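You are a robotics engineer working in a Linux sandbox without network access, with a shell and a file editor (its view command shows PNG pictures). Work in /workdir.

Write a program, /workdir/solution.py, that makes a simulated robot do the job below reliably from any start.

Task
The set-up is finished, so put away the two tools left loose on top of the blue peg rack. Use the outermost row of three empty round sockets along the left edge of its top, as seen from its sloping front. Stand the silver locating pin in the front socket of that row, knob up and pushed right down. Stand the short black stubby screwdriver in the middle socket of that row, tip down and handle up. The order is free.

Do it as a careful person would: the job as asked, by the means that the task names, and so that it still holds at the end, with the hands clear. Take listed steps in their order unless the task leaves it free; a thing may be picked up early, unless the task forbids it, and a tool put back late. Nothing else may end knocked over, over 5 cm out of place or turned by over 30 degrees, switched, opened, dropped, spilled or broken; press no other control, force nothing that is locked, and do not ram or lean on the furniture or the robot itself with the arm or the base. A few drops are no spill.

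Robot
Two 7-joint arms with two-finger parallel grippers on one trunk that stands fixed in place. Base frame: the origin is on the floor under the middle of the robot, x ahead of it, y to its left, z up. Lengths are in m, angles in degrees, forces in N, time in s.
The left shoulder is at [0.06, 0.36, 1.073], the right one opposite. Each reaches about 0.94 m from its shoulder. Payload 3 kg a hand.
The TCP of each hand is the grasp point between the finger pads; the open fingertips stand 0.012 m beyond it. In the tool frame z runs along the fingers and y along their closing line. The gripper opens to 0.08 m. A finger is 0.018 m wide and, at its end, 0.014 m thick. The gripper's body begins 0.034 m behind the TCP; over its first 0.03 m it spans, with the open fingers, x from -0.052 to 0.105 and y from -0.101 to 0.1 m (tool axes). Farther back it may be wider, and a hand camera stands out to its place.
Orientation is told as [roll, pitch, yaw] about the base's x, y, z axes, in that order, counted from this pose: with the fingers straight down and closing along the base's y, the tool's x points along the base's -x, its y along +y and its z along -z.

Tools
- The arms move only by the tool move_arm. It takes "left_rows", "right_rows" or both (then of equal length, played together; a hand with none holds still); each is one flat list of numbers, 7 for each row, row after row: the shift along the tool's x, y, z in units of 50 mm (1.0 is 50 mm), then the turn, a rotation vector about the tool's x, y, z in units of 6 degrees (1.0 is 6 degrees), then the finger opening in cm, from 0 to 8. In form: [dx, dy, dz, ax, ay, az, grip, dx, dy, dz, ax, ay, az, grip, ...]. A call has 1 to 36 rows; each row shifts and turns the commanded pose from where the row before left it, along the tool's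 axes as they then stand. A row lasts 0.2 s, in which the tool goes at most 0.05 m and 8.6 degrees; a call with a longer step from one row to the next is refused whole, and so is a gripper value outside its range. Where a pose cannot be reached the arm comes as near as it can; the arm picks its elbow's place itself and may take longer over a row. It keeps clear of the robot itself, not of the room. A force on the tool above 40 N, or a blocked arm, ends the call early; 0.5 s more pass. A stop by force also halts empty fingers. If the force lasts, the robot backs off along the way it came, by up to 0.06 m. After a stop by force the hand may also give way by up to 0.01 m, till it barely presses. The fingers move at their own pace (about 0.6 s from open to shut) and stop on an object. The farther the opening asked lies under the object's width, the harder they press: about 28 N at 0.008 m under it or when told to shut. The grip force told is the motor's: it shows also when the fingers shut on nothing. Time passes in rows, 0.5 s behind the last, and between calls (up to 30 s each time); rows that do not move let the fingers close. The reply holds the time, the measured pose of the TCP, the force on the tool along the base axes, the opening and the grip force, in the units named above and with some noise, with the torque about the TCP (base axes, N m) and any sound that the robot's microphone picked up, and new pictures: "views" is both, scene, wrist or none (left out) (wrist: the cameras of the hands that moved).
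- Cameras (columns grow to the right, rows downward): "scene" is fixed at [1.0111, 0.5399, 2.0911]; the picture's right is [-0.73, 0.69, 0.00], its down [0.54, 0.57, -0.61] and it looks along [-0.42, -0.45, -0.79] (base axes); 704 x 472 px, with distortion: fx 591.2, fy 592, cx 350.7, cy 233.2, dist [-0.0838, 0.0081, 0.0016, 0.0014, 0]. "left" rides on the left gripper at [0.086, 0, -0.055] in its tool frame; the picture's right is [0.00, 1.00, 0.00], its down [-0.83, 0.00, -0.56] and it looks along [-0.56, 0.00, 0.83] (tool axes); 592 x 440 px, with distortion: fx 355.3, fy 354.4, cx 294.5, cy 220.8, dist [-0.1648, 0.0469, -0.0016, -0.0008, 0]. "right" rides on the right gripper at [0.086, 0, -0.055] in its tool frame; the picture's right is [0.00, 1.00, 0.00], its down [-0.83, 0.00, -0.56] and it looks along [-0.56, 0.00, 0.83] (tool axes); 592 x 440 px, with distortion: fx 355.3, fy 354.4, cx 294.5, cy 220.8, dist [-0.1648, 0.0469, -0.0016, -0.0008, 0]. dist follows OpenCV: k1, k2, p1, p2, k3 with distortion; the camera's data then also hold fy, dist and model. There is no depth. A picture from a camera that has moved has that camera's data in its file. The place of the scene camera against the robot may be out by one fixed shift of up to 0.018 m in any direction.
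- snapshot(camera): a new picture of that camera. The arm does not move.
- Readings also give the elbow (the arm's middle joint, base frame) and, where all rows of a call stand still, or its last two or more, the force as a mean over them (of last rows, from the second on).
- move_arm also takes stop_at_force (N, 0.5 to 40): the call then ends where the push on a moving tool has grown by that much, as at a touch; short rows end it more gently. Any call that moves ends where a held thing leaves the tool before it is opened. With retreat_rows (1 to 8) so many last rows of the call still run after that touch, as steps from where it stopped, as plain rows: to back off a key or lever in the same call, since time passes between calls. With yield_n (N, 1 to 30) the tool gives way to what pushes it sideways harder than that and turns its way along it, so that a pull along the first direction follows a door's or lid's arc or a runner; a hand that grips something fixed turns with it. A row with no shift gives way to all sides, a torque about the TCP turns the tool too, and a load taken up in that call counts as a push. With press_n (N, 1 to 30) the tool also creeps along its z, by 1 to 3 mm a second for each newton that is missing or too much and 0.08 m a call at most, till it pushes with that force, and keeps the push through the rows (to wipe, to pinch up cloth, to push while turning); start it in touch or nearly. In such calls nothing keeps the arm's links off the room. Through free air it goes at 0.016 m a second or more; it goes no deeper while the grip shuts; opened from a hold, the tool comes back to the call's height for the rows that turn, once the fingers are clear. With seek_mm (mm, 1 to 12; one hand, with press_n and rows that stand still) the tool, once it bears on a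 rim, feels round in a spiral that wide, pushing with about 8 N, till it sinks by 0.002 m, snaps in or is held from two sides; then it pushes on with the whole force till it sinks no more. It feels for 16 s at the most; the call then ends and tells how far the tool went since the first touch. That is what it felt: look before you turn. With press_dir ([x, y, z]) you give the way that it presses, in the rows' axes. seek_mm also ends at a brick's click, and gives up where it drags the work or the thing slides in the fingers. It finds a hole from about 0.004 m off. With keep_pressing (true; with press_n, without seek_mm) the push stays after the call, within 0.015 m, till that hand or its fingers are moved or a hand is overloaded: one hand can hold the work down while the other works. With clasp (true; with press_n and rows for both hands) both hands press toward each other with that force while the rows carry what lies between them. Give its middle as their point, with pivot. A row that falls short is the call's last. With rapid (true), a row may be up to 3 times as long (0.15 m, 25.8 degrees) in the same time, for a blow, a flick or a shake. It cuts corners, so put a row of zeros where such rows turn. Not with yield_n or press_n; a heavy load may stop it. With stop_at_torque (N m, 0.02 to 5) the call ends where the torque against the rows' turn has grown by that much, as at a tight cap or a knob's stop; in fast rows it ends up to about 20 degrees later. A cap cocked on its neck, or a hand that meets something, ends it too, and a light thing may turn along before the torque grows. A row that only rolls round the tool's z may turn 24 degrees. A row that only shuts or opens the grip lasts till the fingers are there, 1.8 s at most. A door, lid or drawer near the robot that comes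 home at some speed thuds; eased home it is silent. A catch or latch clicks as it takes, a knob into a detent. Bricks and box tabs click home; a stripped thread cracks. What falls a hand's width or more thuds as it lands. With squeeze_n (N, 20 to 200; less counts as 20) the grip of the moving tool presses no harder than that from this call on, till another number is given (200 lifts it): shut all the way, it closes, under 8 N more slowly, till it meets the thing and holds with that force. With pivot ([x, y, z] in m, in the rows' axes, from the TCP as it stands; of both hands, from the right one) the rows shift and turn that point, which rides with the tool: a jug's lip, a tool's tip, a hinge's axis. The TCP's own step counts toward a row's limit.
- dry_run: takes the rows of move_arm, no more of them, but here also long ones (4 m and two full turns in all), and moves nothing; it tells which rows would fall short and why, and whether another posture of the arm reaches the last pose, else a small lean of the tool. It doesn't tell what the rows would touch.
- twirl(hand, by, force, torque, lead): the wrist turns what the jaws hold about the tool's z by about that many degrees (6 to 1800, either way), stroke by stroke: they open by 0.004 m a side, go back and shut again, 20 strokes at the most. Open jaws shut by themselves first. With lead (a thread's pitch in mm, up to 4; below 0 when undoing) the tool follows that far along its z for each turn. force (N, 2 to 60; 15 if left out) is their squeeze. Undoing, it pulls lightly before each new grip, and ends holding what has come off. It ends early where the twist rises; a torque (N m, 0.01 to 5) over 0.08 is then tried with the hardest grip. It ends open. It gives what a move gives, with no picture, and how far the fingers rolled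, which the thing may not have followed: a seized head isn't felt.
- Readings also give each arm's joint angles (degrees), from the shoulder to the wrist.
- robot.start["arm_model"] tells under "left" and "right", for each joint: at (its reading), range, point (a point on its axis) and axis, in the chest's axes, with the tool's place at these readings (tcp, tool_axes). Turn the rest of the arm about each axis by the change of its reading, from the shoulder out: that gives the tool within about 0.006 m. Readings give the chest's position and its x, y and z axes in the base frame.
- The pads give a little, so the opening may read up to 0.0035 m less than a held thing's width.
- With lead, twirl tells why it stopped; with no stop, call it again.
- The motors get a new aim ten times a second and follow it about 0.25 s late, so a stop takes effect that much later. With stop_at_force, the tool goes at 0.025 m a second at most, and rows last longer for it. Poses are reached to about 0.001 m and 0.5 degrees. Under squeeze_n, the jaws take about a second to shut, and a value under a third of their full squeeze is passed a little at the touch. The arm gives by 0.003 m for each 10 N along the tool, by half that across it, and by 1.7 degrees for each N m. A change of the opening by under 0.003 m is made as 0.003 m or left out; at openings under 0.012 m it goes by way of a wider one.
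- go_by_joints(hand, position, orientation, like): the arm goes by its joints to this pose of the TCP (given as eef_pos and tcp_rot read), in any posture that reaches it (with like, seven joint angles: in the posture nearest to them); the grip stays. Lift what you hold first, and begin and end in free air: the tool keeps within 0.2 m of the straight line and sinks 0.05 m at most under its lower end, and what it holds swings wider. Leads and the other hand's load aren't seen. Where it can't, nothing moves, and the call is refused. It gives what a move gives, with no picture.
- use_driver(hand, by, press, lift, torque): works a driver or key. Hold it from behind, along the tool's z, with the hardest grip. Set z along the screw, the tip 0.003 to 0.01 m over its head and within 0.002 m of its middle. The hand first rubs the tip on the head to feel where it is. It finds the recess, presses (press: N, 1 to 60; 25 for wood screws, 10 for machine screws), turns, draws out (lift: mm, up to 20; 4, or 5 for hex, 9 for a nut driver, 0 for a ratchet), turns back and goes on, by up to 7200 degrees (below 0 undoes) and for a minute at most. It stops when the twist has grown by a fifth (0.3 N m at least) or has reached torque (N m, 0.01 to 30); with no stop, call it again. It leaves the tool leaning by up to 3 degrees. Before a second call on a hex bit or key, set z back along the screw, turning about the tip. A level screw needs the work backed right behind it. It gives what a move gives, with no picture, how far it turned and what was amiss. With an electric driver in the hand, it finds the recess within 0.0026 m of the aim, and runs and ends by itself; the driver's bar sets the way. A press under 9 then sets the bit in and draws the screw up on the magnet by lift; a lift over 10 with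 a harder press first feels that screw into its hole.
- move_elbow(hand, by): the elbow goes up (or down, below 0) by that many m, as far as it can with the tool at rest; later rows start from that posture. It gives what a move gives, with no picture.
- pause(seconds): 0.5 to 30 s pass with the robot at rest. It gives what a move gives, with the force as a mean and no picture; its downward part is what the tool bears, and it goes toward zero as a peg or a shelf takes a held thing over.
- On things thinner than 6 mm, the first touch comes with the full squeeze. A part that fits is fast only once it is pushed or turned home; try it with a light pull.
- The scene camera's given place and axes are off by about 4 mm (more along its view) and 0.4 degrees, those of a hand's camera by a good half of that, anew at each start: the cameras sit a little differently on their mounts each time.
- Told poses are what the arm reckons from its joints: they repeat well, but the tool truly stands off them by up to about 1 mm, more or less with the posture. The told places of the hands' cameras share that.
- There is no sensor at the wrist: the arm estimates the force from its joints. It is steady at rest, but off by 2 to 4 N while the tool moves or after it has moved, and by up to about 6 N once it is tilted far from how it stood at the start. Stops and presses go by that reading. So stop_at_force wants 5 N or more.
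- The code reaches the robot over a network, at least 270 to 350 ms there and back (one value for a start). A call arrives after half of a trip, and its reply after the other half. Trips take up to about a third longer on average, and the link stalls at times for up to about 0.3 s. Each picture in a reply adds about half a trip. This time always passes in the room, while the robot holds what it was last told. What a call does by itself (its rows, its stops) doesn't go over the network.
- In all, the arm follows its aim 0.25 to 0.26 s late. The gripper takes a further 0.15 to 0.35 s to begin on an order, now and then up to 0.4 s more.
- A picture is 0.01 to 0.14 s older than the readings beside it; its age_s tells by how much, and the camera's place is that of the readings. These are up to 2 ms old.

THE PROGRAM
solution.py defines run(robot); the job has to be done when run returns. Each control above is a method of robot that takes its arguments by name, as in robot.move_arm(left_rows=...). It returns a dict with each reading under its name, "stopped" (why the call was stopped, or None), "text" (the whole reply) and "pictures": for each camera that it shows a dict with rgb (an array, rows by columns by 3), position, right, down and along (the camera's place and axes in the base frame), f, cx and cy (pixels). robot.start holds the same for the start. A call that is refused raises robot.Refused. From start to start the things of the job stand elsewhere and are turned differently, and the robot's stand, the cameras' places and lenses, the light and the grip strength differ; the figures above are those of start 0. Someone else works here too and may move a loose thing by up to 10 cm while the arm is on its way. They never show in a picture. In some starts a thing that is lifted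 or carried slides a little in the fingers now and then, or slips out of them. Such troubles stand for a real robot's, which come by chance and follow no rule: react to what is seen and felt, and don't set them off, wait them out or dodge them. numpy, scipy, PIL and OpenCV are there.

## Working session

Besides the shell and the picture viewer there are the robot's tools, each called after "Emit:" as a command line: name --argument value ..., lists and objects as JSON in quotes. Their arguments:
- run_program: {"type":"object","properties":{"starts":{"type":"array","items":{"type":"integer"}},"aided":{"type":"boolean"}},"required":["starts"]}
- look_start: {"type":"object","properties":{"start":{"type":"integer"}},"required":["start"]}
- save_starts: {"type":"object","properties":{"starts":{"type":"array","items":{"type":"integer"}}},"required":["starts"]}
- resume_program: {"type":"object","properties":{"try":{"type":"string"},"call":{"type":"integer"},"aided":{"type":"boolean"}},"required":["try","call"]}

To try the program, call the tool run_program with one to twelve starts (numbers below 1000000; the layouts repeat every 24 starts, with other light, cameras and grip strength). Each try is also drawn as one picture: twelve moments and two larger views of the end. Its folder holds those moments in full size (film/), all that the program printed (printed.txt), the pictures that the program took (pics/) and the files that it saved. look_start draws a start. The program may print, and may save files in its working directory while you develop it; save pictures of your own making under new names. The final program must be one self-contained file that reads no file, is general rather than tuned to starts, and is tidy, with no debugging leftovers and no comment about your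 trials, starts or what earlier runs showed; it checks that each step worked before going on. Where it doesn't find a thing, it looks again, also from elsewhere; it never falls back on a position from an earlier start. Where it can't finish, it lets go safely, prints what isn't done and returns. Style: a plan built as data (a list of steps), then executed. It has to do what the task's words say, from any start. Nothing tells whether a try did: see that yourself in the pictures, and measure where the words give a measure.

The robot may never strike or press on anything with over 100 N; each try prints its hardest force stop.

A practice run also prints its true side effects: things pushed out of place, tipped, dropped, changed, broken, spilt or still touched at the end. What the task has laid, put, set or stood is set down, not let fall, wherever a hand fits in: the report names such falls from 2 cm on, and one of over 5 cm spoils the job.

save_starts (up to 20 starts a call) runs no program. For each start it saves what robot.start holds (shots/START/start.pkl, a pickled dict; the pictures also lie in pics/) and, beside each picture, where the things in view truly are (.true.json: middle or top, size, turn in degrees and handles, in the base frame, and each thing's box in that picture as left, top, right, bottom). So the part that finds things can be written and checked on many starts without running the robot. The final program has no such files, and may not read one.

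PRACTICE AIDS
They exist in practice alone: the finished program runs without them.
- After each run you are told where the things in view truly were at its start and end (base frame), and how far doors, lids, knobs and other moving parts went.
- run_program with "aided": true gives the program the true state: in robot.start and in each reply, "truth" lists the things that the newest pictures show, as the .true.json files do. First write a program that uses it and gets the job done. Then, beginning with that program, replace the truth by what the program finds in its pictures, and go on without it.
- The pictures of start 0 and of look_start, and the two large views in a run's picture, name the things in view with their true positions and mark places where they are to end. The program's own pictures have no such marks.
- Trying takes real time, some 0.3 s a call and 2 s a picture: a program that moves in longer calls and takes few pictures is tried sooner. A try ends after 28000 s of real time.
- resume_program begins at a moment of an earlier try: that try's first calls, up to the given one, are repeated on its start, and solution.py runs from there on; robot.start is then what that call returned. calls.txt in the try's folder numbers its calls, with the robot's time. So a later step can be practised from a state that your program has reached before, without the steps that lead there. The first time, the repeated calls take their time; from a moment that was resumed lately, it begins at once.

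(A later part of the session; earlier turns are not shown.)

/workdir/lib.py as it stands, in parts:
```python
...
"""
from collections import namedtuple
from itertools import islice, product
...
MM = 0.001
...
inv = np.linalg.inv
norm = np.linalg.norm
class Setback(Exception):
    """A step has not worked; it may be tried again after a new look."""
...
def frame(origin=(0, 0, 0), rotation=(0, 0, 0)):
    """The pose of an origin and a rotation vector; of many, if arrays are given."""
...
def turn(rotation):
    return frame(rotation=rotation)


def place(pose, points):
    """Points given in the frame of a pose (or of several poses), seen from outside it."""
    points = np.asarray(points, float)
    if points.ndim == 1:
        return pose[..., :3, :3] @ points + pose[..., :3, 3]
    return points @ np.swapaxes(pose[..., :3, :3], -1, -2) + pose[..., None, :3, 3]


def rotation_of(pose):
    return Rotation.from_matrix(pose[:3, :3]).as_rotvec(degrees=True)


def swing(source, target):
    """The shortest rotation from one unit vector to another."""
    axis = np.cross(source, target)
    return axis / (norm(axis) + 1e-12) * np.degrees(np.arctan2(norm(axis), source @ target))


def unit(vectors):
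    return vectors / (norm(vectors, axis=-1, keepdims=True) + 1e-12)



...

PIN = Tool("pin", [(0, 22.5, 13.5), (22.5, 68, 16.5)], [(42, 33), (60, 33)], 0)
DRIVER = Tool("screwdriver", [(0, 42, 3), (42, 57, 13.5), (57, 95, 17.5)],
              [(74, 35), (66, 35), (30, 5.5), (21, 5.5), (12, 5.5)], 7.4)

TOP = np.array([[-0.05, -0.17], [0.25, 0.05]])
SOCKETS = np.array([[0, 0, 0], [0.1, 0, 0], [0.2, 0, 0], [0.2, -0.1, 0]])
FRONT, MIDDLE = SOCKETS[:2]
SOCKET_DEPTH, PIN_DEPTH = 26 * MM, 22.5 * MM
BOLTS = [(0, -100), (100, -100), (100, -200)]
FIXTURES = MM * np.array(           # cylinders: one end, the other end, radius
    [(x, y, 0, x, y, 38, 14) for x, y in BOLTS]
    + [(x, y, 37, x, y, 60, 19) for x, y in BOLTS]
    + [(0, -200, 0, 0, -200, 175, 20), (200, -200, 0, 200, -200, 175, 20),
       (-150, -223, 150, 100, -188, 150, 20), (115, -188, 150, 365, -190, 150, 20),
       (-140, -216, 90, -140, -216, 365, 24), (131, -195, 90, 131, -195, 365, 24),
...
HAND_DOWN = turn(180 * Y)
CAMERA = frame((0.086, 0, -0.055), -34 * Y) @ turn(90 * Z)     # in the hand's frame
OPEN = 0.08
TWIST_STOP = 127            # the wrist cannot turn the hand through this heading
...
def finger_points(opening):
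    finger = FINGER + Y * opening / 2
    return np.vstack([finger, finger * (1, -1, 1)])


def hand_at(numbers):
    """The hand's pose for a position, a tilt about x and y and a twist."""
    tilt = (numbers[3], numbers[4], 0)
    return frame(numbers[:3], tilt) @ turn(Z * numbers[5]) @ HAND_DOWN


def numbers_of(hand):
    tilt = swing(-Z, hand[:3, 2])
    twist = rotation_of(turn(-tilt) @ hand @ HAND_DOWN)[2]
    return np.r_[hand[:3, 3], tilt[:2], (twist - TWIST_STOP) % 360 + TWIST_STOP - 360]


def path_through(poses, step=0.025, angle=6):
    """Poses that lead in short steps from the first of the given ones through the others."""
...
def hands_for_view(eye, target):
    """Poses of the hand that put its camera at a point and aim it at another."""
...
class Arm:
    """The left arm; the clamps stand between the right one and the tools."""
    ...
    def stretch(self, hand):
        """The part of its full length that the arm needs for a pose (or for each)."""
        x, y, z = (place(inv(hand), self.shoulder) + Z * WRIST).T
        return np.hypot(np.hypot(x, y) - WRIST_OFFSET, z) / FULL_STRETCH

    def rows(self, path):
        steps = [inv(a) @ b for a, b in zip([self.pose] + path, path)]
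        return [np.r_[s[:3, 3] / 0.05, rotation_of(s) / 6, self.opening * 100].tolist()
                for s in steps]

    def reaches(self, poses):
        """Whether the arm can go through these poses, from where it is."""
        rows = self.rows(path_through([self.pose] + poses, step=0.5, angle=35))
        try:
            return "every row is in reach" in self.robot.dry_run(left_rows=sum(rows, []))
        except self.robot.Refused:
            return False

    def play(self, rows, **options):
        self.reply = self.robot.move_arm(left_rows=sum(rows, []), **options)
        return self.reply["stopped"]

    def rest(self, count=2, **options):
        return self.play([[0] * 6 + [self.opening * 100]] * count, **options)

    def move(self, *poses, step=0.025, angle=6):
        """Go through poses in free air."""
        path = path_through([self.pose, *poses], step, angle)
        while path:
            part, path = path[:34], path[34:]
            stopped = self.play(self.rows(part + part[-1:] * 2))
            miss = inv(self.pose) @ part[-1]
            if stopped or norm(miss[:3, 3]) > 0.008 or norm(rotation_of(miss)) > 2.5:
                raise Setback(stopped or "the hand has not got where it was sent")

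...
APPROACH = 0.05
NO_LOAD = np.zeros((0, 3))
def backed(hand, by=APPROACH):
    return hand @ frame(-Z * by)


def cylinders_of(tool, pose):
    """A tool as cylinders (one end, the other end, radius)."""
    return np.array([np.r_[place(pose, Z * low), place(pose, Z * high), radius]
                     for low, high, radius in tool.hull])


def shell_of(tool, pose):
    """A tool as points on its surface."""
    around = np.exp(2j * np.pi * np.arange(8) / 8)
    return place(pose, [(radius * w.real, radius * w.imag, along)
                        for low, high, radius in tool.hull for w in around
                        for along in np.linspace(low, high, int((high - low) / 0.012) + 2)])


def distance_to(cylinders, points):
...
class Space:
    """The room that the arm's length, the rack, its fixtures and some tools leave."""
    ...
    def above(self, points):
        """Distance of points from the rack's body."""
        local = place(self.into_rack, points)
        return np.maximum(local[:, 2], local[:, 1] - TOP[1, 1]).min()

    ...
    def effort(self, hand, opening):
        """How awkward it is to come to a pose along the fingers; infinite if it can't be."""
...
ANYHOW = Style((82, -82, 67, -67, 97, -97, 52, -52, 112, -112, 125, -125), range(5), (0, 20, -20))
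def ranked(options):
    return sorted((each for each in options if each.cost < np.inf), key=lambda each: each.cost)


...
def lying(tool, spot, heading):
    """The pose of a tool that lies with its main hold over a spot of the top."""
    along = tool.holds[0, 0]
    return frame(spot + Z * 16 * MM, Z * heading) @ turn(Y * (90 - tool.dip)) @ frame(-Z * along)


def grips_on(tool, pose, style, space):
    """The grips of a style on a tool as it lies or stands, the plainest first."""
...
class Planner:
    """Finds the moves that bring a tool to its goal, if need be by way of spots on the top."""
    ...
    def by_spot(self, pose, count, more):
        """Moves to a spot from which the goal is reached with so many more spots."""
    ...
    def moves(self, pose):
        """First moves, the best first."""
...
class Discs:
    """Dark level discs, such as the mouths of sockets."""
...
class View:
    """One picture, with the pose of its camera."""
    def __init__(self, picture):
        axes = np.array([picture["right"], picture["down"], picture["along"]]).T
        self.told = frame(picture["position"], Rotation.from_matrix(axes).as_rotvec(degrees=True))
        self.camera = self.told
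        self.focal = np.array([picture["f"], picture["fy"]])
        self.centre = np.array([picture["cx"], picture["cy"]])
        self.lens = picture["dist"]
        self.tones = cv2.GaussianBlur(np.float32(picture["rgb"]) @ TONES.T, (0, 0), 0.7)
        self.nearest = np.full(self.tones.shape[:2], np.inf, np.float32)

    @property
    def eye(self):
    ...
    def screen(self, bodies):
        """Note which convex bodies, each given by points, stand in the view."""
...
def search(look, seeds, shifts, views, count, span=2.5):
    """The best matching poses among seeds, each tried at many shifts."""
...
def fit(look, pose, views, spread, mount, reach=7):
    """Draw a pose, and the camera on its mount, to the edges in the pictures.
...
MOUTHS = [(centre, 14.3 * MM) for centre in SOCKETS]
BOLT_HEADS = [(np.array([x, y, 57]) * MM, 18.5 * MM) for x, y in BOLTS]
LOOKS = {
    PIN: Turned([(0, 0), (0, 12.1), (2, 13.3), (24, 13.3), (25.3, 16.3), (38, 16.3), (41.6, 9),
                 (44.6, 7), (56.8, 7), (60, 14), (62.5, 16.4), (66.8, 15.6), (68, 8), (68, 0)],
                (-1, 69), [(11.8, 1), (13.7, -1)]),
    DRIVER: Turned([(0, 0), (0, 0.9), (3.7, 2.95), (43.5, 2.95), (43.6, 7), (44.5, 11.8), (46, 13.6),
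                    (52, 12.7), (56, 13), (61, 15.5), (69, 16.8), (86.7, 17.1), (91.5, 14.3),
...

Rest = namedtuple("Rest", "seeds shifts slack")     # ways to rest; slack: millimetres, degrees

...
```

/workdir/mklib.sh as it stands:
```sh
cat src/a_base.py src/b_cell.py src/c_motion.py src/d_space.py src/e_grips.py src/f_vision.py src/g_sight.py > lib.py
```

```bash
cd /workdir
python3 - <<'E'
s=open('src/g_sight.py').read()
a=s.index("Rest = namedtuple")
s=s[:a]+'''ON_TOP = (4, 4, 0.5, 0.7, 0.7, 6)      # slack of a pose: shifts in millimetres, turns in degrees
IN_SOCKET = (3, 3, 3, 4, 4, 4)
IN_HAND = (3, 1, 3, 1.5, 4, 1.5)
LIKENESS = 0.18                         # the least score of a true match


def grid(half, step):
    ticks = np.arange(-half, half + step / 2, step) * MM
    return np.array(list(product(ticks, ticks, [0])))


def spread_of(slack, pivot=np.eye(4), mount=(0.02, 0.01)):
    """The covariance for slack along and about the axes of a pivot, and for the camera's mount."""
    axes = pivot[:3, :3]
    levers = block_diag(axes, axes, np.eye(6))
    levers[:3, 3:6] = np.radians(np.cross(pivot[:3, 3] / MM, axes.T).T)
    return levers * np.r_[slack, np.repeat(mount, 3)] ** 2 @ levers.T


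def rests_of(tool):
    """The ways in which a tool may stand or lie on the rack: poses, shifts and slack."""
    tiles = np.array(list(product(np.arange(-0.02, 0.25, 0.06), np.arange(-0.14, 0.05, 0.06), [0])))
    headings = range(0, 360, 15)
    yield [lying(tool, tile, heading) for tile in tiles for heading in headings], grid(30, 3), ON_TOP
    if tool is PIN:
        yield frame(tiles), grid(30, 2), ON_TOP
        yield [frame(socket - Z * depth * MM) for socket in SOCKETS
               for depth in range(4, 25, 2)], grid(0, 1), IN_SOCKET
    else:
        yield [frame(socket - Z * depth * MM, Z * heading) @ turn(Y * tilt)
               for socket in SOCKETS for heading in headings
               for tilt, depth in ((2, 26), (42, 24), (50, 17), (60, 9), (68, 3))], grid(13.5, 3), IN_SOCKET


def rims_of(cylinder):
    ends, radius = cylinder[:6].reshape(2, 1, 3), cylinder[6]
    around = turn(swing(Z, unit(ends[1, 0] - ends[0, 0]))) @ turn(Z * np.arange(0, 360, 30)[:, None])
    return (ends + place(around, X * radius)).reshape(-1, 3)


def apart(pose, other):
    """The distance between two poses of a tool, at its farther end."""
    return norm(place(pose - other, [Z * 0, Z * 0.08]), axis=1).max()


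def best_of(fits):
    return max(fits, key=lambda each: each.score)


class Sight:
    """What the pictures tell: where the rack, the camera on its mount and the tools are."""

    def __init__(self, arm):
        self.arm = arm
        self.rack = None
        self.mount = np.eye(4)
        self.spread = spread_of((5, 5, 3, 0, 0, 2), mount=(2, 0.25))
        self.tools = {}

    def view(self):
        view = View(self.arm.robot.snapshot(camera="left")["pictures"]["left"])
        view.hand = self.arm.pose
        view.fingers = np.split(place(view.hand, finger_points(self.arm.width)), 2)
        return view

    def prepare(self, views, tools):
        """Tell views of the camera's true place and of what stands in their way."""
        bodies = [place(self.rack, rims_of(each)) for each in FIXTURES[:10]]
        bodies += [rims_of(each) for tool, pose in tools.items() for each in cylinders_of(tool, pose)]
        for view in views:
            view.camera = view.told @ self.mount
            view.screen(bodies + view.fingers)

    def others(self, tool):
        return {other: pose for other, pose in self.tools.items() if other is not tool}

    def search_rack(self, views):
        """Score and rough pose of the rack, by its sockets and bolts, anywhere in reach."""
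        seeds = [frame((x, y, RACK_HEIGHT), Z * yaw) for x in np.arange(0.5, 0.85, 0.06)
                 for y in np.arange(-0.05, 0.35, 0.06) for yaw in (0, -7, 7)]
        return search(Discs(MOUTHS + BOLT_HEADS), seeds, grid(30, 3), views, 1)[0]

    def fit_rack(self, views, mouths=MOUTHS, drift=0.5):
        """Refine the rack's pose; the arm's own errors let it drift from view to view."""
        self.prepare(views, self.tools)
        spread = self.spread + spread_of((drift, drift, 0.4, 0.01, 0.01, 0.05))
        found = fit(Discs(mouths), self.rack, views, spread, self.mount)
        if found.score < LIKENESS:
            return False
        self.rack, self.mount, self.spread = found.pose, found.mount, found.spread
        return True

    def fit_tool(self, tool, pose, views, slack, pivot=None):
        pivot = frame(place(pose, Z * 0.045)) if pivot is None else pivot
        return fit(LOOKS[tool], pose, views, spread_of(slack, inv(pose) @ pivot), self.mount)

    def has_room(self, tool, pose):
        """Whether a tool could be there: on the top and clear of the fixtures."""
        local = inv(self.rack) @ pose
        middle = place(local, Z * 0.05)[:2]
        return ((TOP[0] < middle) & (middle < TOP[1])).all() and distance_to(
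            FIXTURES, shell_of(tool, local)) > -3 * MM

    def find(self, tool, views):
        """Search the whole top for a tool; tell whether one match stands out."""
        self.prepare(views, self.others(tool))
        fits = []
        for seeds, shifts, slack in rests_of(tool):
            found = search(LOOKS[tool], self.rack @ np.array(seeds), shifts @ self.rack[:3, :3].T, views, 40)
            poses = [pose for _, pose in found if self.has_room(tool, pose)][:8]
            poses = [self.fit_tool(tool, pose, views, slack).pose for pose in poses]
            fits += [self.fit_tool(tool, pose, views, slack) for pose in poses]
        best = best_of(fits)
        rivals = [each.score for each in fits if apart(each.pose, best.pose) > 0.02]
        if best.score < max(LIKENESS, 1.3 * max(rivals, default=0)):
            return False
        self.tools[tool] = best.pose
        return True

    def confirm(self, tool, views, slack=ON_TOP):
        """Refine the pose of a tool; tell whether it is still there."""
        self.prepare(views, self.others(tool))
        pose = self.tools[tool]
        near = search(LOOKS[tool], [pose], grid(4, 1), views, 1)[0][1]
        found = best_of(self.fit_tool(tool, seed, views, slack) for seed in (pose, near))
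        if found.score < LIKENESS:
            return False
        self.tools[tool] = found.pose
        return True

    def grasp_of(self, tool, grasp, view):
        """The hand's pose in the frame of the held tool, which may have slid in the fingers."""
        self.prepare([view], {})
        seeds = view.hand @ turn(Y * np.arange(-30, 31, 5)[:, None]) @ inv(grasp)
        shifts = grid(18, 1.5)[:, [0, 2, 1]] @ view.hand[:3, :3].T
        slid = best_of(self.fit_tool(tool, pose, [view], IN_HAND, view.hand)
                       for _, pose in search(LOOKS[tool], seeds, shifts, [view], 8, 3))
        slid = self.fit_tool(tool, slid.pose, [view], IN_HAND, view.hand)
        kept = self.fit_tool(tool, view.hand @ inv(grasp), [view], (1, 1, 1, 1.5, 1.5, 1.5), view.hand)
        found = kept if kept.score > 0.85 * slid.score else slid
        if found.score < LIKENESS:
            raise Setback(f"the {tool.name} is not to be made out in the hand")
        self.tools[tool] = found.pose
        return inv(found.pose) @ view.hand
'''
open('src/g_sight.py','w').write(s)

s=open('src/b_cell.py').read()
s=s.replace("TOP = np.array","RACK_HEIGHT = 1.05\nTOP = np.array").replace("26 * MM, 22.5 * MM","26 * MM, 23.5 * MM").replace("[(0, 22.5, 13.5), (22.5, 68, 16.5)]","[(0, 23.5, 13.5), (23.5, 68, 16.5)]").replace("[(0, 42, 3), (42, 57, 13.5), (57, 95, 17.5)]","[(0, 43, 3), (43, 57, 13.5), (57, 95, 17.5)]")
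open('src/b_cell.py','w').write(s)

s=open('src/f_vision.py').read()
s=s.replace("        self.nearest = np.full(self.tones.shape[:2], np.inf, np.float32)\n","        self.nearest = np.full(self.tones.shape[:2], np.inf, np.float32)\n        self.hand, self.fingers = None, []\n")
open('src/f_vision.py','w').write(s)

s=open('src/c_motion.py').read()
a=s.index("    def move(self, *poses")
s=s[:a]+'''    def go(self, poses, step=0.025, angle=6, **options):
        """Go through poses; tell why the arm was stopped, if it was."""
        path = path_through([self.pose, *poses], step, angle)
        while path:
            part, path = path[:35], path[35:]
            if self.play(self.rows(part + part[-1:]), **options):
                break
        return self.reply["stopped"]

    def off(self, pose):
        """How far the hand is from a pose; a degree counts as a millimetre and a half."""
        miss = inv(self.pose) @ pose
        return max(norm(miss[:3, 3]), norm(rotation_of(miss)) * 1.5 * MM)

    def move(self, *poses, step=0.025, within=1.5 * MM):
        """Go through poses in free air, and make up for what is missed at the end."""
        stopped = self.go(poses, step)
        for _ in range(3):
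            if not stopped and within < self.off(poses[-1]) < 0.02:
                stopped = self.go(poses[-1:], 5 * MM)
        if stopped or self.off(poses[-1]) > within + 4 * MM:
            raise Setback(stopped or "the hand has not got where it was sent")

    def feel(self, shift, force=7, step=0.5 * MM):
        """Creep along a line; tell whether something was touched on it."""
        step = max(step, norm(shift) / 34)
        return bool(self.go([frame(shift) @ self.pose], step, stop_at_force=force))

    def grip(self, opening):
        self.opening = opening
        self.rest(1)
'''
open('src/c_motion.py','w').write(s)
E
cat > src/h_job.py <<'E'


# --------------------------------------------------------------------- job
# The socket is far wider than the screwdriver's shaft, and its wall has six corners. The
# screwdriver stands only if its tip is close to a corner and its shaft leans into that corner.

CORNER_HEADING, CORNER_REACH, LEAN = 210, 12.8 * MM, 3.2
VIEWPOINTS = np.array([                 # camera and target in the rack's frame
    [(0.04, 0.14, 0.21), (0.1, -0.01, 0)], [(-0.08, 0, 0.24), (0.07, -0.03, 0)],
    [(0.12, 0.12, 0.2), (0.14, -0.06, 0)], [(-0.05, 0.1, 0.17), (0.04, -0.05, 0)],
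    [(0.05, 0.02, 0.26), (0.11, -0.06, 0)]])


def raised(pose, by):
    return frame(Z * by) @ pose


def tilt_of(pose):
    return norm(swing(Z, pose[:3, 2]))


def uprighted(pose, origin):
    """A tool's pose swung upright and brought to a point."""
    return frame(origin, swing(pose[:3, 2], Z)) @ turn(rotation_of(pose))


class Job:
    def __init__(self, robot):
        self.arm = Arm(robot)
        self.sight = Sight(self.arm)
        self.tools = self.sight.tools
        self.held = self.grasp = self.jaws = None
        self.pin_pushed = False

    @property
    def rack(self):
        return self.sight.rack

    def space(self, without=None):
        return Space(self.arm, self.rack, self.sight.others(without))

    def in_rack(self, tool):
        return inv(self.rack) @ self.tools[tool]

    # ---- getting about

    def travel(self, goal):
        """Go to a pose of the hand by a free way."""
        load = shell_of(self.held, inv(self.grasp)) if self.held else NO_LOAD
        opening = max(self.arm.opening, self.arm.width)
        routes = self.space(self.held).routes(self.arm.pose, goal, opening, load)
        route = next(filter(self.arm.reaches, islice(routes, 8)), None)
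        if not route:
            raise Setback("there is no free way")
        self.arm.move(*route)

    def carry(self, pose):
        """Bring the held tool to a pose, and make sure that it has come along."""
        self.travel(pose @ self.grasp)
        self.check_hold()
        self.tools[self.held] = self.arm.pose @ inv(self.grasp)

    def check_hold(self):
        if self.arm.width < 2.5 * MM:
            raise Setback(f"the {self.held.name} is not in the fingers")

    def rise(self):
        """Leave the top, so far that the fingers pass over whatever stands on it."""
        hand, space = self.arm.pose, self.space()
        if space.above(place(hand, finger_points(self.arm.width))) > 0.08:
            return
        for up, back in ((0.04, 0.05), (0.07, 0.02), (0, 0.08), (0, 0.05), (0.03, 0)):
            way = [backed(hand, back), raised(backed(hand, back), up)]
            room = min(space.room(pose, self.arm.width) for pose in path_through(way, 0.01))
            if room > 2 * MM and self.arm.reaches(way):
                return self.arm.move(*way, step=0.015)

    # ---- looking

    def views(self):
        """Pictures of the top, one from each viewpoint that can be reached."""
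        self.rise()
        for eye, target in VIEWPOINTS:
            space = self.space()
            hands = [hand for hand in hands_for_view(place(self.rack, eye), place(self.rack, target))
                     if space.room(hand, OPEN) > 0.02 and self.arm.stretch(hand) < 0.99]
            try:
                self.travel(min(hands, key=lambda hand: max(0.93, self.arm.stretch(hand))))
            except (Setback, ValueError):
                continue
            if self.arm.opening != OPEN:
                self.arm.grip(OPEN)
            yield self.sight.view()

    def find_rack(self):
        pictures = self.arm.robot.start["pictures"]
        guesses = [self.sight.search_rack([View(pictures[name])]) for name in ("scene", "left")]
        self.sight.rack = max(guesses, key=lambda guess: guess[0])[1]
        views = []
        for view in self.views():
            views.append(view)
            self.sight.rack = self.sight.search_rack(views)[1]
            if len(views) > 1 and self.sight.fit_rack(views, drift=4):
                return self.find_tools(views)
        raise Setback("the rack is not to be seen")

    def find_tools(self, views=()):
        """Find both tools anew, from as many sides as it takes."""
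        views, more = list(views), self.views()
        missing = [DRIVER, PIN]
        while missing:
            if len(views) > 1:
                missing = [tool for tool in missing if not self.sight.find(tool, views[-3:])]
            if missing:
                view = next(more, None)
                if not view:
                    raise Setback(f"the {missing[0].name} is not to be seen")
                views.append(view)

    # ---- taking and putting

    def choose(self, tool, moves):
        """The first of some moves that the arm can make from where it is."""
        for move in moves:
            pick, put = (pose @ move.grip.grasp for pose in (self.tools[tool], move.goal))
            sunk = max(0, self.rack[2, 3] - move.goal[2, 3])
            come = next(self.space().routes(self.arm.pose, backed(pick), move.grip.opening), None)
            go = come and next(self.space(tool).routes(
                raised(pick, self.lift_for(tool)), raised(put, sunk + 0.015), 0.036,
                shell_of(tool, inv(move.grip.grasp))), None)
            if go and self.arm.reaches([*come, pick, *go, put]):
                return move

    def lift_for(self, tool):
        return 0.015 + max(0, -self.in_rack(tool)[2, 3])

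    def take(self, tool, grip):
        """Look at a tool from close by, grip it and lift it clear."""
        planned = self.tools[tool]
        self.arm.opening = grip.opening
        self.travel(backed(planned @ grip.grasp))
        view = self.sight.view()
        self.sight.fit_rack([view])
        if not self.sight.confirm(tool, [view]) or apart(planned, self.tools[tool]) > 6 * MM:
            raise Setback(f"the {tool.name} is no longer where it was")
        hand = self.tools[tool] @ grip.grasp
        self.arm.move(backed(hand, APPROACH - 5 * MM))
        if self.arm.go([hand], 5 * MM, stop_at_force=12):
            raise Setback(f"the fingers met something on the way to the {tool.name}")
        self.arm.move(hand)
        self.held, self.jaws = tool, grip.opening
        self.grasp = inv(self.tools[tool]) @ self.arm.pose
        self.arm.grip(0)
        self.check_hold()
        self.arm.move(raised(self.arm.pose, self.lift_for(tool)), step=8 * MM)
        self.check_hold()

    def look_at_hold(self, mouths=MOUTHS):
        view = self.sight.view()
        self.grasp = self.sight.grasp_of(self.held, self.grasp, view)
        self.sight.fit_rack([view], mouths)
        return view

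    def let_go(self):
        self.tools[self.held] = self.arm.pose @ inv(self.grasp)
        self.held = None
        self.arm.grip(self.jaws)
        self.arm.move(backed(self.arm.pose), step=0.012)

    def set_down(self, pose):
        self.carry(raised(pose, 0.012))
        self.arm.feel(-Z * 0.025)
        self.let_go()

    def put_aside(self):
        """Put the held tool down on the free spot of the top that is the least way off."""
        tool, space = self.held, self.space(self.held)
        spots = Planner(tool, space, None).spots
        if tool is PIN:
            spots = [uprighted(self.tools[PIN], place(spot, Z * PIN.holds[0, 0]) - Z * 0.016) for spot in spots]
        spots = sorted(spots, key=lambda spot: self.arm.off(spot @ self.grasp))
        usable = (spot for spot in spots if space.effort(spot @ self.grasp, self.jaws) < np.inf)
        self.arm.move(raised(self.arm.pose, max(0, 0.012 - space.above(
            shell_of(tool, self.arm.pose @ inv(self.grasp))))), step=8 * MM)
        for spot in islice(usable, 4):
            with suppress(Setback):
                return self.set_down(spot)
        self.arm.feel(-Z * 0.1)
        self.let_go()

    def let_go_safely(self):
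        self.arm.rest()
        if self.held and self.arm.width > 2.5 * MM:
            self.put_aside()
        self.held = None
        self.rise()

    def relay(self, tool, move):
        """Lay a tool down anew, where it can be taken better."""
        self.take(tool, move.grip)
        self.set_down(move.goal)
        if not self.sight.confirm(tool, [self.sight.view()]):
            self.find_tools()

    def fetch(self, tool, goals):
        """Take a tool in a grip that suits its goal; return that goal."""
        for _ in range(4):
            move = self.choose(tool, Planner(tool, self.space(tool), goals).moves(self.tools[tool]))
            if not move:
                break
            if move.final:
                self.take(tool, move.grip)
                return move.goal
            self.relay(tool, move)
        raise Setback(f"the hand cannot bring the {tool.name} to its socket")

    # ---- the pin

    def pin_goals(self, grasp):
        return [self.rack @ frame(FRONT - Z * PIN_DEPTH, Z * spin) for spin in range(0, 360, 30)]

    def driver_out_of_the_way(self):
        """Whether the pin can be put in, and the screwdriver be taken afterwards."""
        if self.pin_in_socket():
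            return True
        seated, driver = self.pin_goals(None)[0], self.tools[DRIVER]
        return (distance_to(cylinders_of(PIN, seated), shell_of(DRIVER, driver)) > 2 * MM
                and any(grips_on(DRIVER, driver, ANYHOW, Space(self.arm, self.rack, {PIN: seated})))
                and any(Planner(PIN, self.space(PIN), self.pin_goals).moves(self.tools[PIN])))

    def move_driver_aside(self):
        planner = Planner(DRIVER, self.space(DRIVER), self.driver_goals)
        front = place(self.rack, FRONT)
        planner.spots = np.array([spot for spot in planner.spots
                                  if norm(shell_of(DRIVER, spot) - front, axis=1).min() > 0.035])
        pose = self.tools[DRIVER]
        move = self.choose(DRIVER, ranked(planner.by_spot(pose, 30, 0) + planner.by_spot(pose, 30, 1)))
        if not move:
            raise Setback("the screwdriver cannot be moved aside")
        self.relay(DRIVER, move)

    def pin_in_socket(self):
        pose = self.in_rack(PIN)
        return norm(pose[:2, 3] - FRONT[:2]) < 5 * MM and pose[2, 3] < -6 * MM and tilt_of(pose) < 12

    def insert_pin(self):
        goal = self.fetch(PIN, self.pin_goals)
        self.look_at_hold()
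        self.carry(raised(goal, PIN_DEPTH + 0.015))
        self.look_at_hold()
        self.arm.move(uprighted(self.tools[PIN], place(self.rack, FRONT + Z * 4 * MM)) @ self.grasp,
                      step=8 * MM, within=0.5 * MM)
        self.arm.feel(-Z * 0.024, force=8)
        if self.depth_of_held() < 5 * MM:
            self.arm.rest(5, press_n=12, seek_mm=4, press_dir=(-self.arm.pose[2, :3]).tolist())
            self.arm.feel(Z * 4 * MM, force=40)
        if self.depth_of_held() < 5 * MM:
            raise Setback("the pin has not found the socket")
        self.arm.feel(-Z * 0.035, force=20)
        self.let_go()
        if not self.sight.confirm(PIN, [self.sight.view()], IN_SOCKET):
            self.find_tools()

    def depth_of_held(self):
        return self.rack[2, 3] - (self.arm.pose @ inv(self.grasp))[2, 3]

    def pin_right_down(self):
        pose = self.in_rack(PIN)
        return self.pin_pushed and self.pin_in_socket() and pose[2, 3] < 2.5 * MM - PIN_DEPTH

    def push_pin(self):
        """Push on the knob with the shut fingers; they feel where it comes to rest."""
        knob, space = place(self.tools[PIN], Z * PIN_LENGTH), self.space(PIN)
        tips = frame(-Z * FINGERTIP)
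        hands = [frame(knob + Z * 5 * MM) @ hand_at((0, 0, 0, x, y, twist)) @ tips
                 for x, y in product((0, -8, 8), repeat=2) for twist in range(-200, 101, 15)]
        hand = min(hands, key=lambda hand: space.effort(hand, 0) + space.effort(raised(hand, -0.015), 0)
                   + tilt_of(hand @ HAND_DOWN) / 8 + self.arm.off(hand) * 4)
        self.travel(raised(hand, 0.02))
        self.arm.grip(0)
        self.arm.move(hand, step=0.01)
        touched = self.arm.feel(-Z * 0.045, force=31)
        depth = self.rack[2, 3] + PIN_LENGTH - place(self.arm.pose, Z * FINGERTIP)[2]
        self.pin_pushed = touched and abs(depth - PIN_DEPTH) < 3 * MM
        self.arm.move(raised(hand, 0.045), step=0.012)
        self.arm.grip(0.05)
        self.tools[PIN] = uprighted(self.tools[PIN], place(self.rack, FRONT - Z * depth))
        if not self.sight.confirm(PIN, [self.sight.view()], IN_SOCKET):
            self.find_tools()

    # ---- the screwdriver

    def leaning(self, grasp, reach, height):
        """The screwdriver leaning toward the corner, the jaws closing along that line."""
        spin = -90 - np.degrees(np.arctan2(-grasp[1, 2], -grasp[0, 2]))
        return (self.rack @ frame(MIDDLE, Z * CORNER_HEADING) @ frame((reach, 0, height), Y * LEAN)
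                @ turn(Z * spin))

    def driver_goals(self, grasp):
        return [self.leaning(grasp, CORNER_REACH - SOCKET_DEPTH * np.tan(np.radians(LEAN)), -SOCKET_DEPTH)]

    def driver_stands(self):
        pose = self.in_rack(DRIVER)
        return norm(pose[:2, 3] - MIDDLE[:2]) < 0.016 and pose[2, 3] < -0.02 and tilt_of(pose) < 9

    def gauge_tip(self):
        """Find the tip in the hand: a picture gives its direction, the socket's floor its range."""
        self.arm.move(self.leaning(self.grasp, 0.022, 5 * MM) @ self.grasp, step=8 * MM)
        view = self.look_at_hold(MOUTHS[1:2])
        self.arm.move(self.leaning(self.grasp, 5 * MM, 5 * MM) @ self.grasp,
                      self.leaning(self.grasp, 5 * MM, 3 * MM - SOCKET_DEPTH) @ self.grasp, step=8 * MM)
        touched = self.arm.feel(-Z * 0.01, step=0.3 * MM)
        miss = SOCKET_DEPTH - self.depth_of_held()
        if not touched or abs(miss) > 2.5 * MM:
            raise Setback("the tip has not found the socket's floor")
        pose = self.tools[DRIVER]
        sight_line = pose[:3, 3] - view.eye
        pivot = frame(pose[:3, 3]) @ turn(rotation_of(view.hand))
        pose = frame(-sight_line * miss / sight_line[2]) @ pose
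        self.sight.prepare([view], {})
        pose = self.sight.fit_tool(DRIVER, pose, [view], (0.01, 0.5, 0.01, 1, 3, 1), pivot).pose
        self.grasp = inv(pose) @ view.hand

    def lean_into_corner(self):
        goal = self.driver_goals(self.grasp)[0] @ self.grasp
        self.arm.move(raised(self.arm.pose, 1.5 * MM), raised(goal, 1 * MM), step=2 * MM, within=0.3 * MM)
        self.arm.move(goal, within=0.2 * MM)

    def stand_driver(self):
        self.fetch(DRIVER, self.driver_goals)
        self.look_at_hold()
        self.carry(self.leaning(self.grasp, 0.022, 0.015))
        self.look_at_hold()
        self.gauge_tip()
        self.lean_into_corner()
        self.arm.grip(self.arm.width + 5 * MM)
        self.let_go()
        self.find_tools()
E
sed -i 's/^from collections import namedtuple/from collections import namedtuple\nfrom contextlib import suppress/' src/a_base.py
sed -i 's/^SOCKET_DEPTH, PIN_DEPTH = 26 \* MM, 23.5 \* MM/SOCKET_DEPTH, PIN_DEPTH, PIN_LENGTH = 26 * MM, 23.5 * MM, 68 * MM/' src/b_cell.py
sed -i 's/^OPEN = 0.08/OPEN, FINGERTIP = 0.08, 0.012/' src/c_motion.py
cat > src/i_plan.py <<'E'


# -------------------------------------------------------------------- plan

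Step = namedtuple("Step", "aim reached action tries")
PLAN = [
    Step("the rack and the tools found", lambda job: len(job.tools) == 2, Job.find_rack, 2),
    Step("the screwdriver out of the pin's way", Job.driver_out_of_the_way, Job.move_driver_aside, 4),
    Step("the pin stood in the front socket", Job.pin_in_socket, Job.insert_pin, 6),
    Step("the pin pushed right down", Job.pin_right_down, Job.push_pin, 3),
    Step("the screwdriver stood in the middle socket", Job.driver_stands, Job.stand_driver, 8),
]


def run(robot):
    """Work on the first step that is not reached, until all are or one has no tries left."""
    job = Job(robot)
    tries = {step: step.tries for step in PLAN}
    while step := next((step for step in PLAN if not step.reached(job)), None):
        if not tries[step]:
            print("Not done:", "; ".join(each.aim for each in PLAN[PLAN.index(step):]))
            return
        tries[step] -= 1
        try:
            step.action(job)
        except (Setback, robot.Refused) as setback:
            print(f"Setback on the way to {step.aim}: {setback}")
            with suppress(Setback, robot.Refused):
                job.let_go_safely()
                job.find_tools()
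    print("Done: the pin and the screwdriver stand in their sockets.")
E
cat > src/dev_log.py <<'E'


# ---- dev logging
import pickle, time, functools
np.set_printoptions(precision=2, suppress=True, linewidth=170)
LOG=[]; STACK=[]; CALLS=[0]
class Spy:
    def __init__(s,robot): s.r=robot; s.start=robot.start; s.Refused=robot.Refused; LOG.append(('start',{k:v for k,v in robot.start.items() if k!='text'}))
    def move_arm(s,**k): CALLS[0]+=1; s.last=s.r.move_arm(**k); return s.last
    def dry_run(s,**k): return s.r.dry_run(**k)
    def pause(s,**k): CALLS[0]+=1; return s.r.pause(**k)
    def snapshot(s,**k):
        CALLS[0]+=1; r=s.r.snapshot(**k); s.shot=r; LOG.append(('/'.join(STACK),{k:v for k,v in r.items() if k!='text'})); return r
def brief(job,p):
    l=inv(job.rack)@p; return f"{(l[:3,3]*1000).round(1)} tilt {tilt_of(l):.1f} to {np.degrees(np.arctan2(l[1,2],l[0,2]))%360:.0f}"
def traced(name,after=None):
    f=getattr(Job,name)
    @functools.wraps(f)
    def g(job,*a,**k):
        STACK.append(name)
        try:
            r=f(job,*a,**k)
            if after: print(f"[{CALLS[0]} p{len(LOG)-1}]",name,after(job,r,*a))
            return r
        finally: STACK.pop()
    setattr(Job,name,g)
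def both(job,*a): return ' | '.join(t.name[:3]+' '+brief(job,p) for t,p in job.tools.items())
traced('find_tools',both); traced('find_rack',lambda j,r:(j.rack[:3,3].round(4),rotation_of(j.rack)[2].round(2),j.sight.mount[:3,3]*1000))
traced('choose',lambda j,m,t,_: m and (round(m.cost,1),m.final,numbers_of(j.tools[t]@m.grip.grasp)[3:].round(),round(m.grip.grasp[2,3]*1000),brief(j,m.goal)))
traced('take',lambda j,r,*a:round(j.arm.width,4)); traced('look_at_hold',lambda j,r,*a:(place(inv(j.grasp),Z*0)*1000,(inv(j.grasp))[:3,2]*57.3))
for n in ('insert_pin','push_pin','relay'): traced(n,both)
for n in ('gauge_tip','lean_into_corner','stand_driver','put_aside','move_driver_aside'): traced(n,lambda *a:'')
PLAN=[s._replace(action=getattr(Job,s.action.__name__)) for s in PLAN]
_run=run
def run(robot):
    try: main(Spy(robot))
    finally: pickle.dump(LOG,open('log.pkl','wb'))
main=_run
E
cat > build.sh <<'E'
# sh build.sh [dev tails...]  -> solution.py
cat src/[a-i]_*.py > lib.py
cp lib.py solution.py
for t in "$@"; do cat src/dev_$t.py >> solution.py; done
python3 -m pyflakes solution.py 2>/dev/null | head; python3 -c "import solution"
E
mv src/dev_collect.py old_collect.py; sh build.sh log; grep -n "snapshot\|def " /dev/null; ls src
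```

```text
a_base.py
b_cell.py
c_motion.py
d_space.py
dev_log.py
e_grips.py
f_vision.py
g_sight.py
h_job.py
i_plan.py
```

Emit:
run_program --starts '[38]' --aided true

```text
start 38: the program ran to its end; ended at 174 s after 89 calls; force stops 0; side effects: none; picture: runs/027_start38/film.png
truly, at the start (base frame, m): aluminium locating pin middle [0.704, 0.181, 1.084], turned -168.0 degrees; front end socket top [0.601, 0.15, 1.024], turned -90.0 degrees; stubby screwdriver middle [0.761, 0.069, 1.066], turned 87.0 degrees; centre end socket top [0.701, 0.15, 1.024], turned -90.0 degrees; black tube clamp screw middle [0.459, -0.066, 1.33], turned to 0.0 degrees (shut -540.0, open 4680.0); black tube clamp screw middle [0.474, -0.145, 1.334], turned to 0.0 degrees (shut -360.0, open 4860.0); black tube clamp screw middle [0.467, -0.255, 1.331], turned to 0.0 degrees (shut -630.0, open 4590.0); black tube clamp head middle [0.467, -0.073, 1.194], turned to -0.0 degrees (shut -166.0, open 174.0); black tube clamp head middle [0.478, -0.148, 1.197], turned to -0.0 degrees (shut -169.0, open 171.0); black tube clamp pad middle [0.47, -0.075, 1.154], slid to 0.0 (shut -0.007, open 0.053); black tube clamp pad middle [0.48, -0.149, 1.158], slid to 0.0 (shut -0.005, open 0.054); black tube clamp head middle [0.472, -0.254, 1.196], turned to 0.0 degrees (shut -170.0, open 170.0); black tube clamp screw middle [0.468, -0.341, 1.329], turned to 0.0 degrees (shut -810.0, open 4410.0); black tube clamp arm middle [0.594, -0.051, 1.201], slid to 0.0 (shut -0.083, open 0.087); black tube clamp arm middle [0.607, -0.15, 1.201], slid to 0.0 (shut -0.073, open 0.097); black tube clamp pad middle [0.474, -0.254, 1.155], slid to 0.0 (shut -0.008, open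 0.052)
truly, at the end (base frame, m): aluminium locating pin middle [0.601, 0.15, 1.06], turned -168.0 degrees; front end socket top [0.601, 0.15, 1.024], turned -90.0 degrees; stubby screwdriver middle [0.687, 0.147, 1.072], turned 92.0 degrees; centre end socket top [0.701, 0.15, 1.024], turned -90.0 degrees; black tube clamp screw middle [0.459, -0.066, 1.33], turned to 0.0 degrees (shut -540.0, open 4680.0); black tube clamp screw middle [0.474, -0.145, 1.334], turned to 0.0 degrees (shut -360.0, open 4860.0); locking bolt head middle [0.601, 0.05, 1.097], turned to -0.0 degrees (shut 0.0, open 360.0); black tube clamp screw middle [0.467, -0.255, 1.331], turned to 0.0 degrees (shut -630.0, open 4590.0); locking bolt head middle [0.701, 0.05, 1.097], turned to -0.0 degrees (shut 0.0, open 360.0); black tube clamp arm middle [0.594, -0.051, 1.201], slid to 0.0 (shut -0.083, open 0.087); black tube clamp head middle [0.467, -0.073, 1.194], turned to -0.0 degrees (shut -166.0, open 174.0); locking bolt middle [0.601, 0.05, 1.051], turned -60.0 degrees; black tube clamp head middle [0.478, -0.148, 1.197], turned to -0.0 degrees (shut -169.0, open 171.0); black tube clamp middle [0.596, -0.051, 1.124], turned -80.0 degrees; locking bolt middle [0.701, 0.05, 1.051], turned -60.0 degrees; black tube clamp pad middle [0.47, -0.075, 1.154], slid to 0.0 (shut -0.007, open 0.053)
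truly, parts that move: black tube clamp screw turns from -540 (shut) to 4680 (open) degrees: 0 at the start, 0 to 0 on the way, 0 at the end; black tube clamp screw turns from -360 (shut) to 4860 (open) degrees: 0 at the start, 0 to 0 on the way, 0 at the end; black tube clamp screw turns from -630 (shut) to 4590 (open) degrees: 0 at the start, 0 to 0 on the way, 0 at the end; black tube clamp head turns from -166 (shut) to 174 (open) degrees: -0 at the start, -0 to -0 on the way, -0 at the end; black tube clamp head turns from -169 (shut) to 171 (open) degrees: -0 at the start, -0 to -0 on the way, -0 at the end; black tube clamp pad slides from -7 (shut) to 53 (open) mm: 0 at the start, 0 to 0 on the way, 0 at the end; black tube clamp pad slides from -5 (shut) to 54 (open) mm: 0 at the start, 0 to 0 on the way, 0 at the end; black tube clamp head turns from -170 (shut) to 170 (open) degrees: 0 at the start, 0 to 0 on the way, 0 at the end
[4 p2] find_tools scr [163.5 -34.1   6.7] tilt 82.8 to 267 | pin [102.6  31.3   0.2] tilt 0.7 to 325
[4 p2] find_rack (array([0.6 , 0.15, 1.05]), np.float64(-0.03), array([0.06, 1.22, 1.63]))
[4 p2] choose (np.float64(0.0), True, array([  0.,   1., -38.]), 42, '[  0.    0.  -23.5] tilt 0.0 to 67')
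[11 p3] take 0.0316
[12 p4] look_at_hold (array([-0.55,  0.33, 41.61]), array([  0.39,   0.13, -57.3 ]))
[14 p5] look_at_hold (array([-0.7 ,  0.33, 41.79]), array([  0.43,   0.1 , -57.3 ]))
[23 p6] insert_pin scr [163.3 -33.7   6.5] tilt 82.8 to 267 | pin [ -0.7   1.  -23.6] tilt 1.0 to 320
[30 p7] push_pin scr [163.3 -33.7   6.5] tilt 82.8 to 267 | pin [ -0.2   0.5 -22.9] tilt 0.2 to 126
[30 p7] choose (np.float64(6.9), False, array([-14.,   1., -93.]), 22, '[ 57.3 -50.3   6.5] tilt 82.6 to 80')
[37 p8] take 0.005
[42 p9] relay scr [ 57.  -46.3   4.7] tilt 82.8 to 80 | pin [ -0.3   0.2 -21.8] tilt 0.2 to 126
[42 p9] choose (np.float64(0.5), True, array([-40.,   7.,  80.]), 75, '[ 90.2  -5.7 -26. ] tilt 3.2 to 210')
[49 p10] take 0.0353
[50 p11] look_at_hold (array([48.24, -1.12, 57.78]), array([-38.84,   0.94, -42.12]))
[52 p12] look_at_hold (array([48.81, -0.55, 57.  ]), array([-39.08,   0.83, -41.9 ]))
[54 p13] look_at_hold (array([48.41, -0.58, 57.03]), array([-39.02,   0.89, -41.95]))
[56 p13] gauge_tip 
[64 p13] lean_into_corner 
[74 p15] find_tools scr [ 89.3  -5.6 -24.6] tilt 3.3 to 178 | pin [  0.1   1.1 -22.8] tilt 0.5 to 290
[74 p15] stand_driver 
Done: the pin and the screwdriver stand in their sockets.
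```

View /workdir/runs/027_start38/film.png

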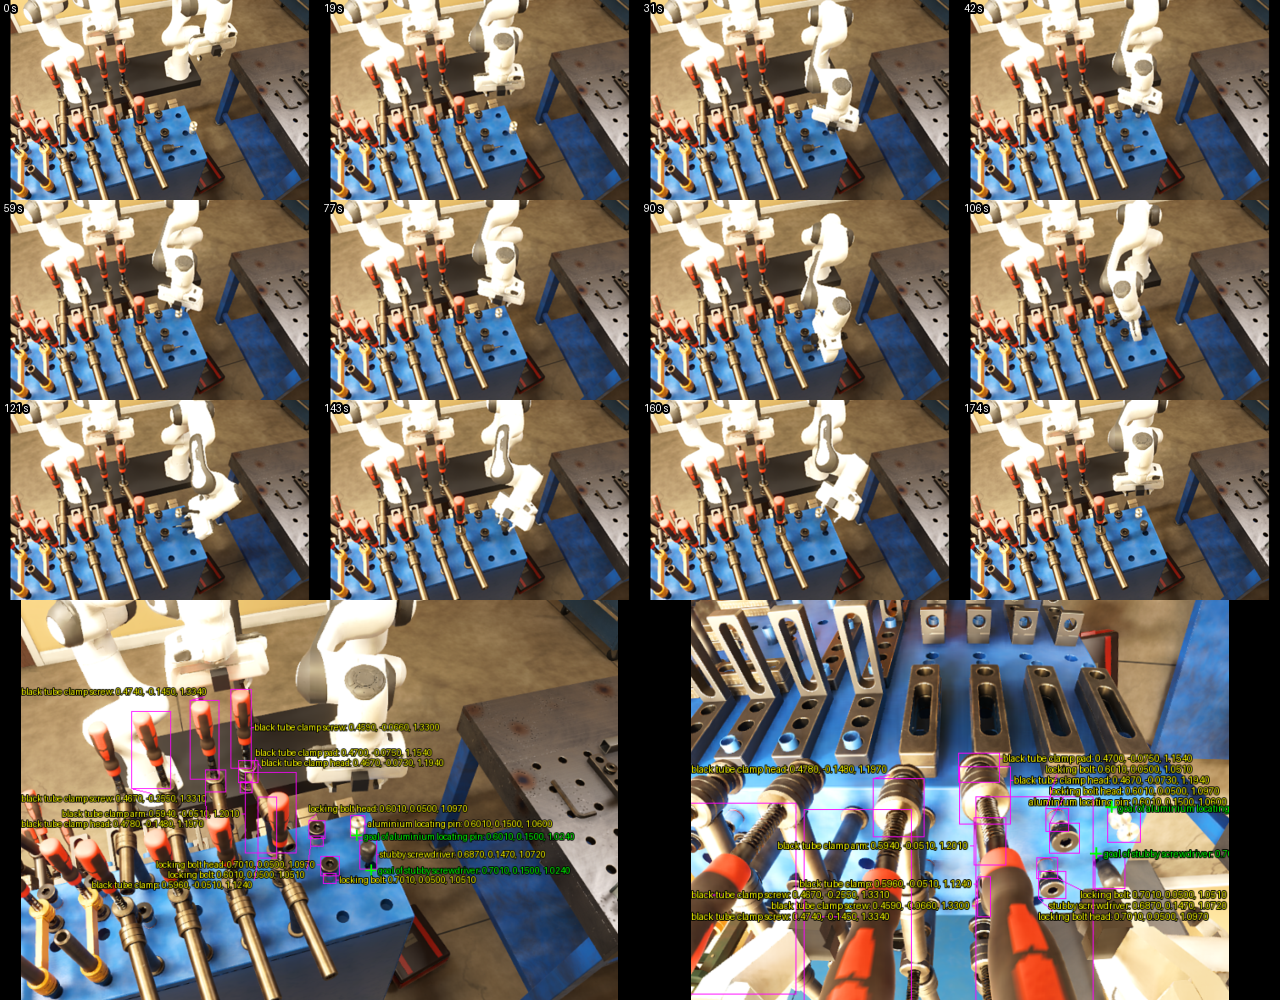

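```bash
cd /workdir
sed -n 55,95p runs/027_start38/calls.txt | cut -c1-150
```

```text
55 115.1 s snapshot
56 116.6 s move_arm
57 119.8 s move_arm
58 121.1 s move_arm
59 123.1 s move_arm
60 124.6 s move_arm
61 125.1 s snapshot
62 125.7 s dry_run
63 132.2 s move_arm
64 132.5 s snapshot
65 134.3 s move_arm
66 134.7 s snapshot
67 137.4 s move_arm
68 142.9 s move_arm
69 144.9 s move_arm
70 146.2 s move_arm
71 147.5 s move_arm
72 148.8 s move_arm
73 150.1 s move_arm
74 151.3 s move_arm
75 152.6 s move_arm
76 153.9 s move_arm
77 156.0 s move_arm
78 157.5 s move_arm
79 159.7 s move_arm
80 160.9 s move_arm
81 161.3 s dry_run
82 163.9 s move_arm
83 164.3 s dry_run
84 167.1 s move_arm
85 168.6 s move_arm
86 169.0 s snapshot
87 169.5 s dry_run
88 173.0 s move_arm
89 173.5 s snapshot
```

```bash
cd /workdir; cat > src/dev_exp.py <<'E'


# ---- dev margins
P=dict(e=0,d=0,lean=LEAN)
def goals(job,grasp):
    g=job.leaning(grasp,CORNER_REACH+P['d']*MM-SOCKET_DEPTH*np.tan(np.radians(LEAN)),-SOCKET_DEPTH)
    return [frame(place(turn(Z*CORNER_HEADING),Y*P['e']*MM))@g]
Job.driver_goals=goals
def corner(job,p):
    l=inv(job.rack@frame(MIDDLE,Z*CORNER_HEADING))@p
    return f"T{(l[:3,3]*1000).round(1)} rim{(place(l,Z*.026)[:2]*1000).round(1)} lean{(l[:2,2]*57.3).round(1)}"
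def measure(job,robot,pose):
    v=job.sight.view(); job.sight.prepare([v],{})
    v.nearest[:]=np.minimum(v.nearest,np.inf)
    t=[t for t in robot.shot['truth'] if 'stubby' in t['name']]
    up=bool(t) and t[0]['centre'][2]>1.0705 and norm(np.array(t[0]['centre'][:2])-place(job.rack,MIDDLE)[:2])<0.021
    if not up: return False,f"FELL {t and ((np.array(t[0]['centre'])-place(job.rack,MIDDLE))*1000).round()}"
    pivot=frame(place(pose,Z*.026))@turn(Z*CORNER_HEADING)
    for _ in range(2): f=job.sight.fit_tool(DRIVER,pose,[v],(.7,.4,.3,3,3,3),pivot); pose=f.pose
    l=inv(job.rack@frame(MIDDLE,Z*CORNER_HEADING))@pose
    return True,f"{(place(l,Z*.026)[:2]*1000).round(1)}{(l[:2,2]*57.3).round(1)}"
def trial(job,robot,wait):
    job.look_at_hold(); job.gauge_tip(); job.lean_into_corner()
    pose=job.arm.pose@inv(job.grasp); out=[corner(job,pose),'F',np.round(job.arm.reply['left_ft_force'],1),'held',measure(job,robot,pose)[1]]
    job.arm.grip(job.arm.width+5*MM); up,s=measure(job,robot,pose); out+=['ajar',s]
    job.arm.grip(0.056)
    for w in wait:
        if up: robot.pause(seconds=w); up,s=measure(job,robot,pose); out+=[w,s]
    print('TRIAL',P,*out)
    return up
def main(robot):
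    global LEAN,print
    job=Job(robot); say=print; print=lambda *a: say(*a) if not str(a[0]).startswith('[') else None
    job.find_rack()
    if not job.driver_out_of_the_way(): job.move_driver_aside()
    job.insert_pin(); up=False
    for e,d,lean,wait in TRIALS:
        P.update(e=e,d=d,lean=lean); LEAN=lean
        try:
            if up:
                job.arm.move(job.leaning(job.grasp,CORNER_REACH-2.5*MM,-SOCKET_DEPTH)@job.grasp); job.arm.grip(0)
                job.arm.move(job.leaning(job.grasp,5*MM,4*MM-SOCKET_DEPTH)@job.grasp,job.leaning(job.grasp,5*MM,.015)@job.grasp,job.leaning(job.grasp,.022,.015)@job.grasp,step=.01)
            else:
                job.fetch(DRIVER,job.driver_goals); job.look_at_hold(); job.carry(job.leaning(job.grasp,0.022,0.015))
            up=False; up=trial(job,robot,wait)
            if not up: job.let_go(); job.find_tools(); say('   lies',brief(job,job.tools[DRIVER]))
        except Setback as s:
            say('SETBACK',s); up=False; job.let_go_safely(); job.find_tools()
W=(4,)
TRIALS=[(0,0,3.2,(2,30,30,30)),(.6,0,3.2,W),(-.6,0,3.2,W),(0,-.5,3.2,W),(0,.5,3.2,W),(0,0,2.4,W),(0,0,4,W),(0,0,4.8,(2,20)),(1.2,0,3.2,W),(-1.2,0,3.2,W),(0,-1,3.2,W),(0,1,3.2,W)]
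E
sh build.sh log exp
```

```text
(no output)
```

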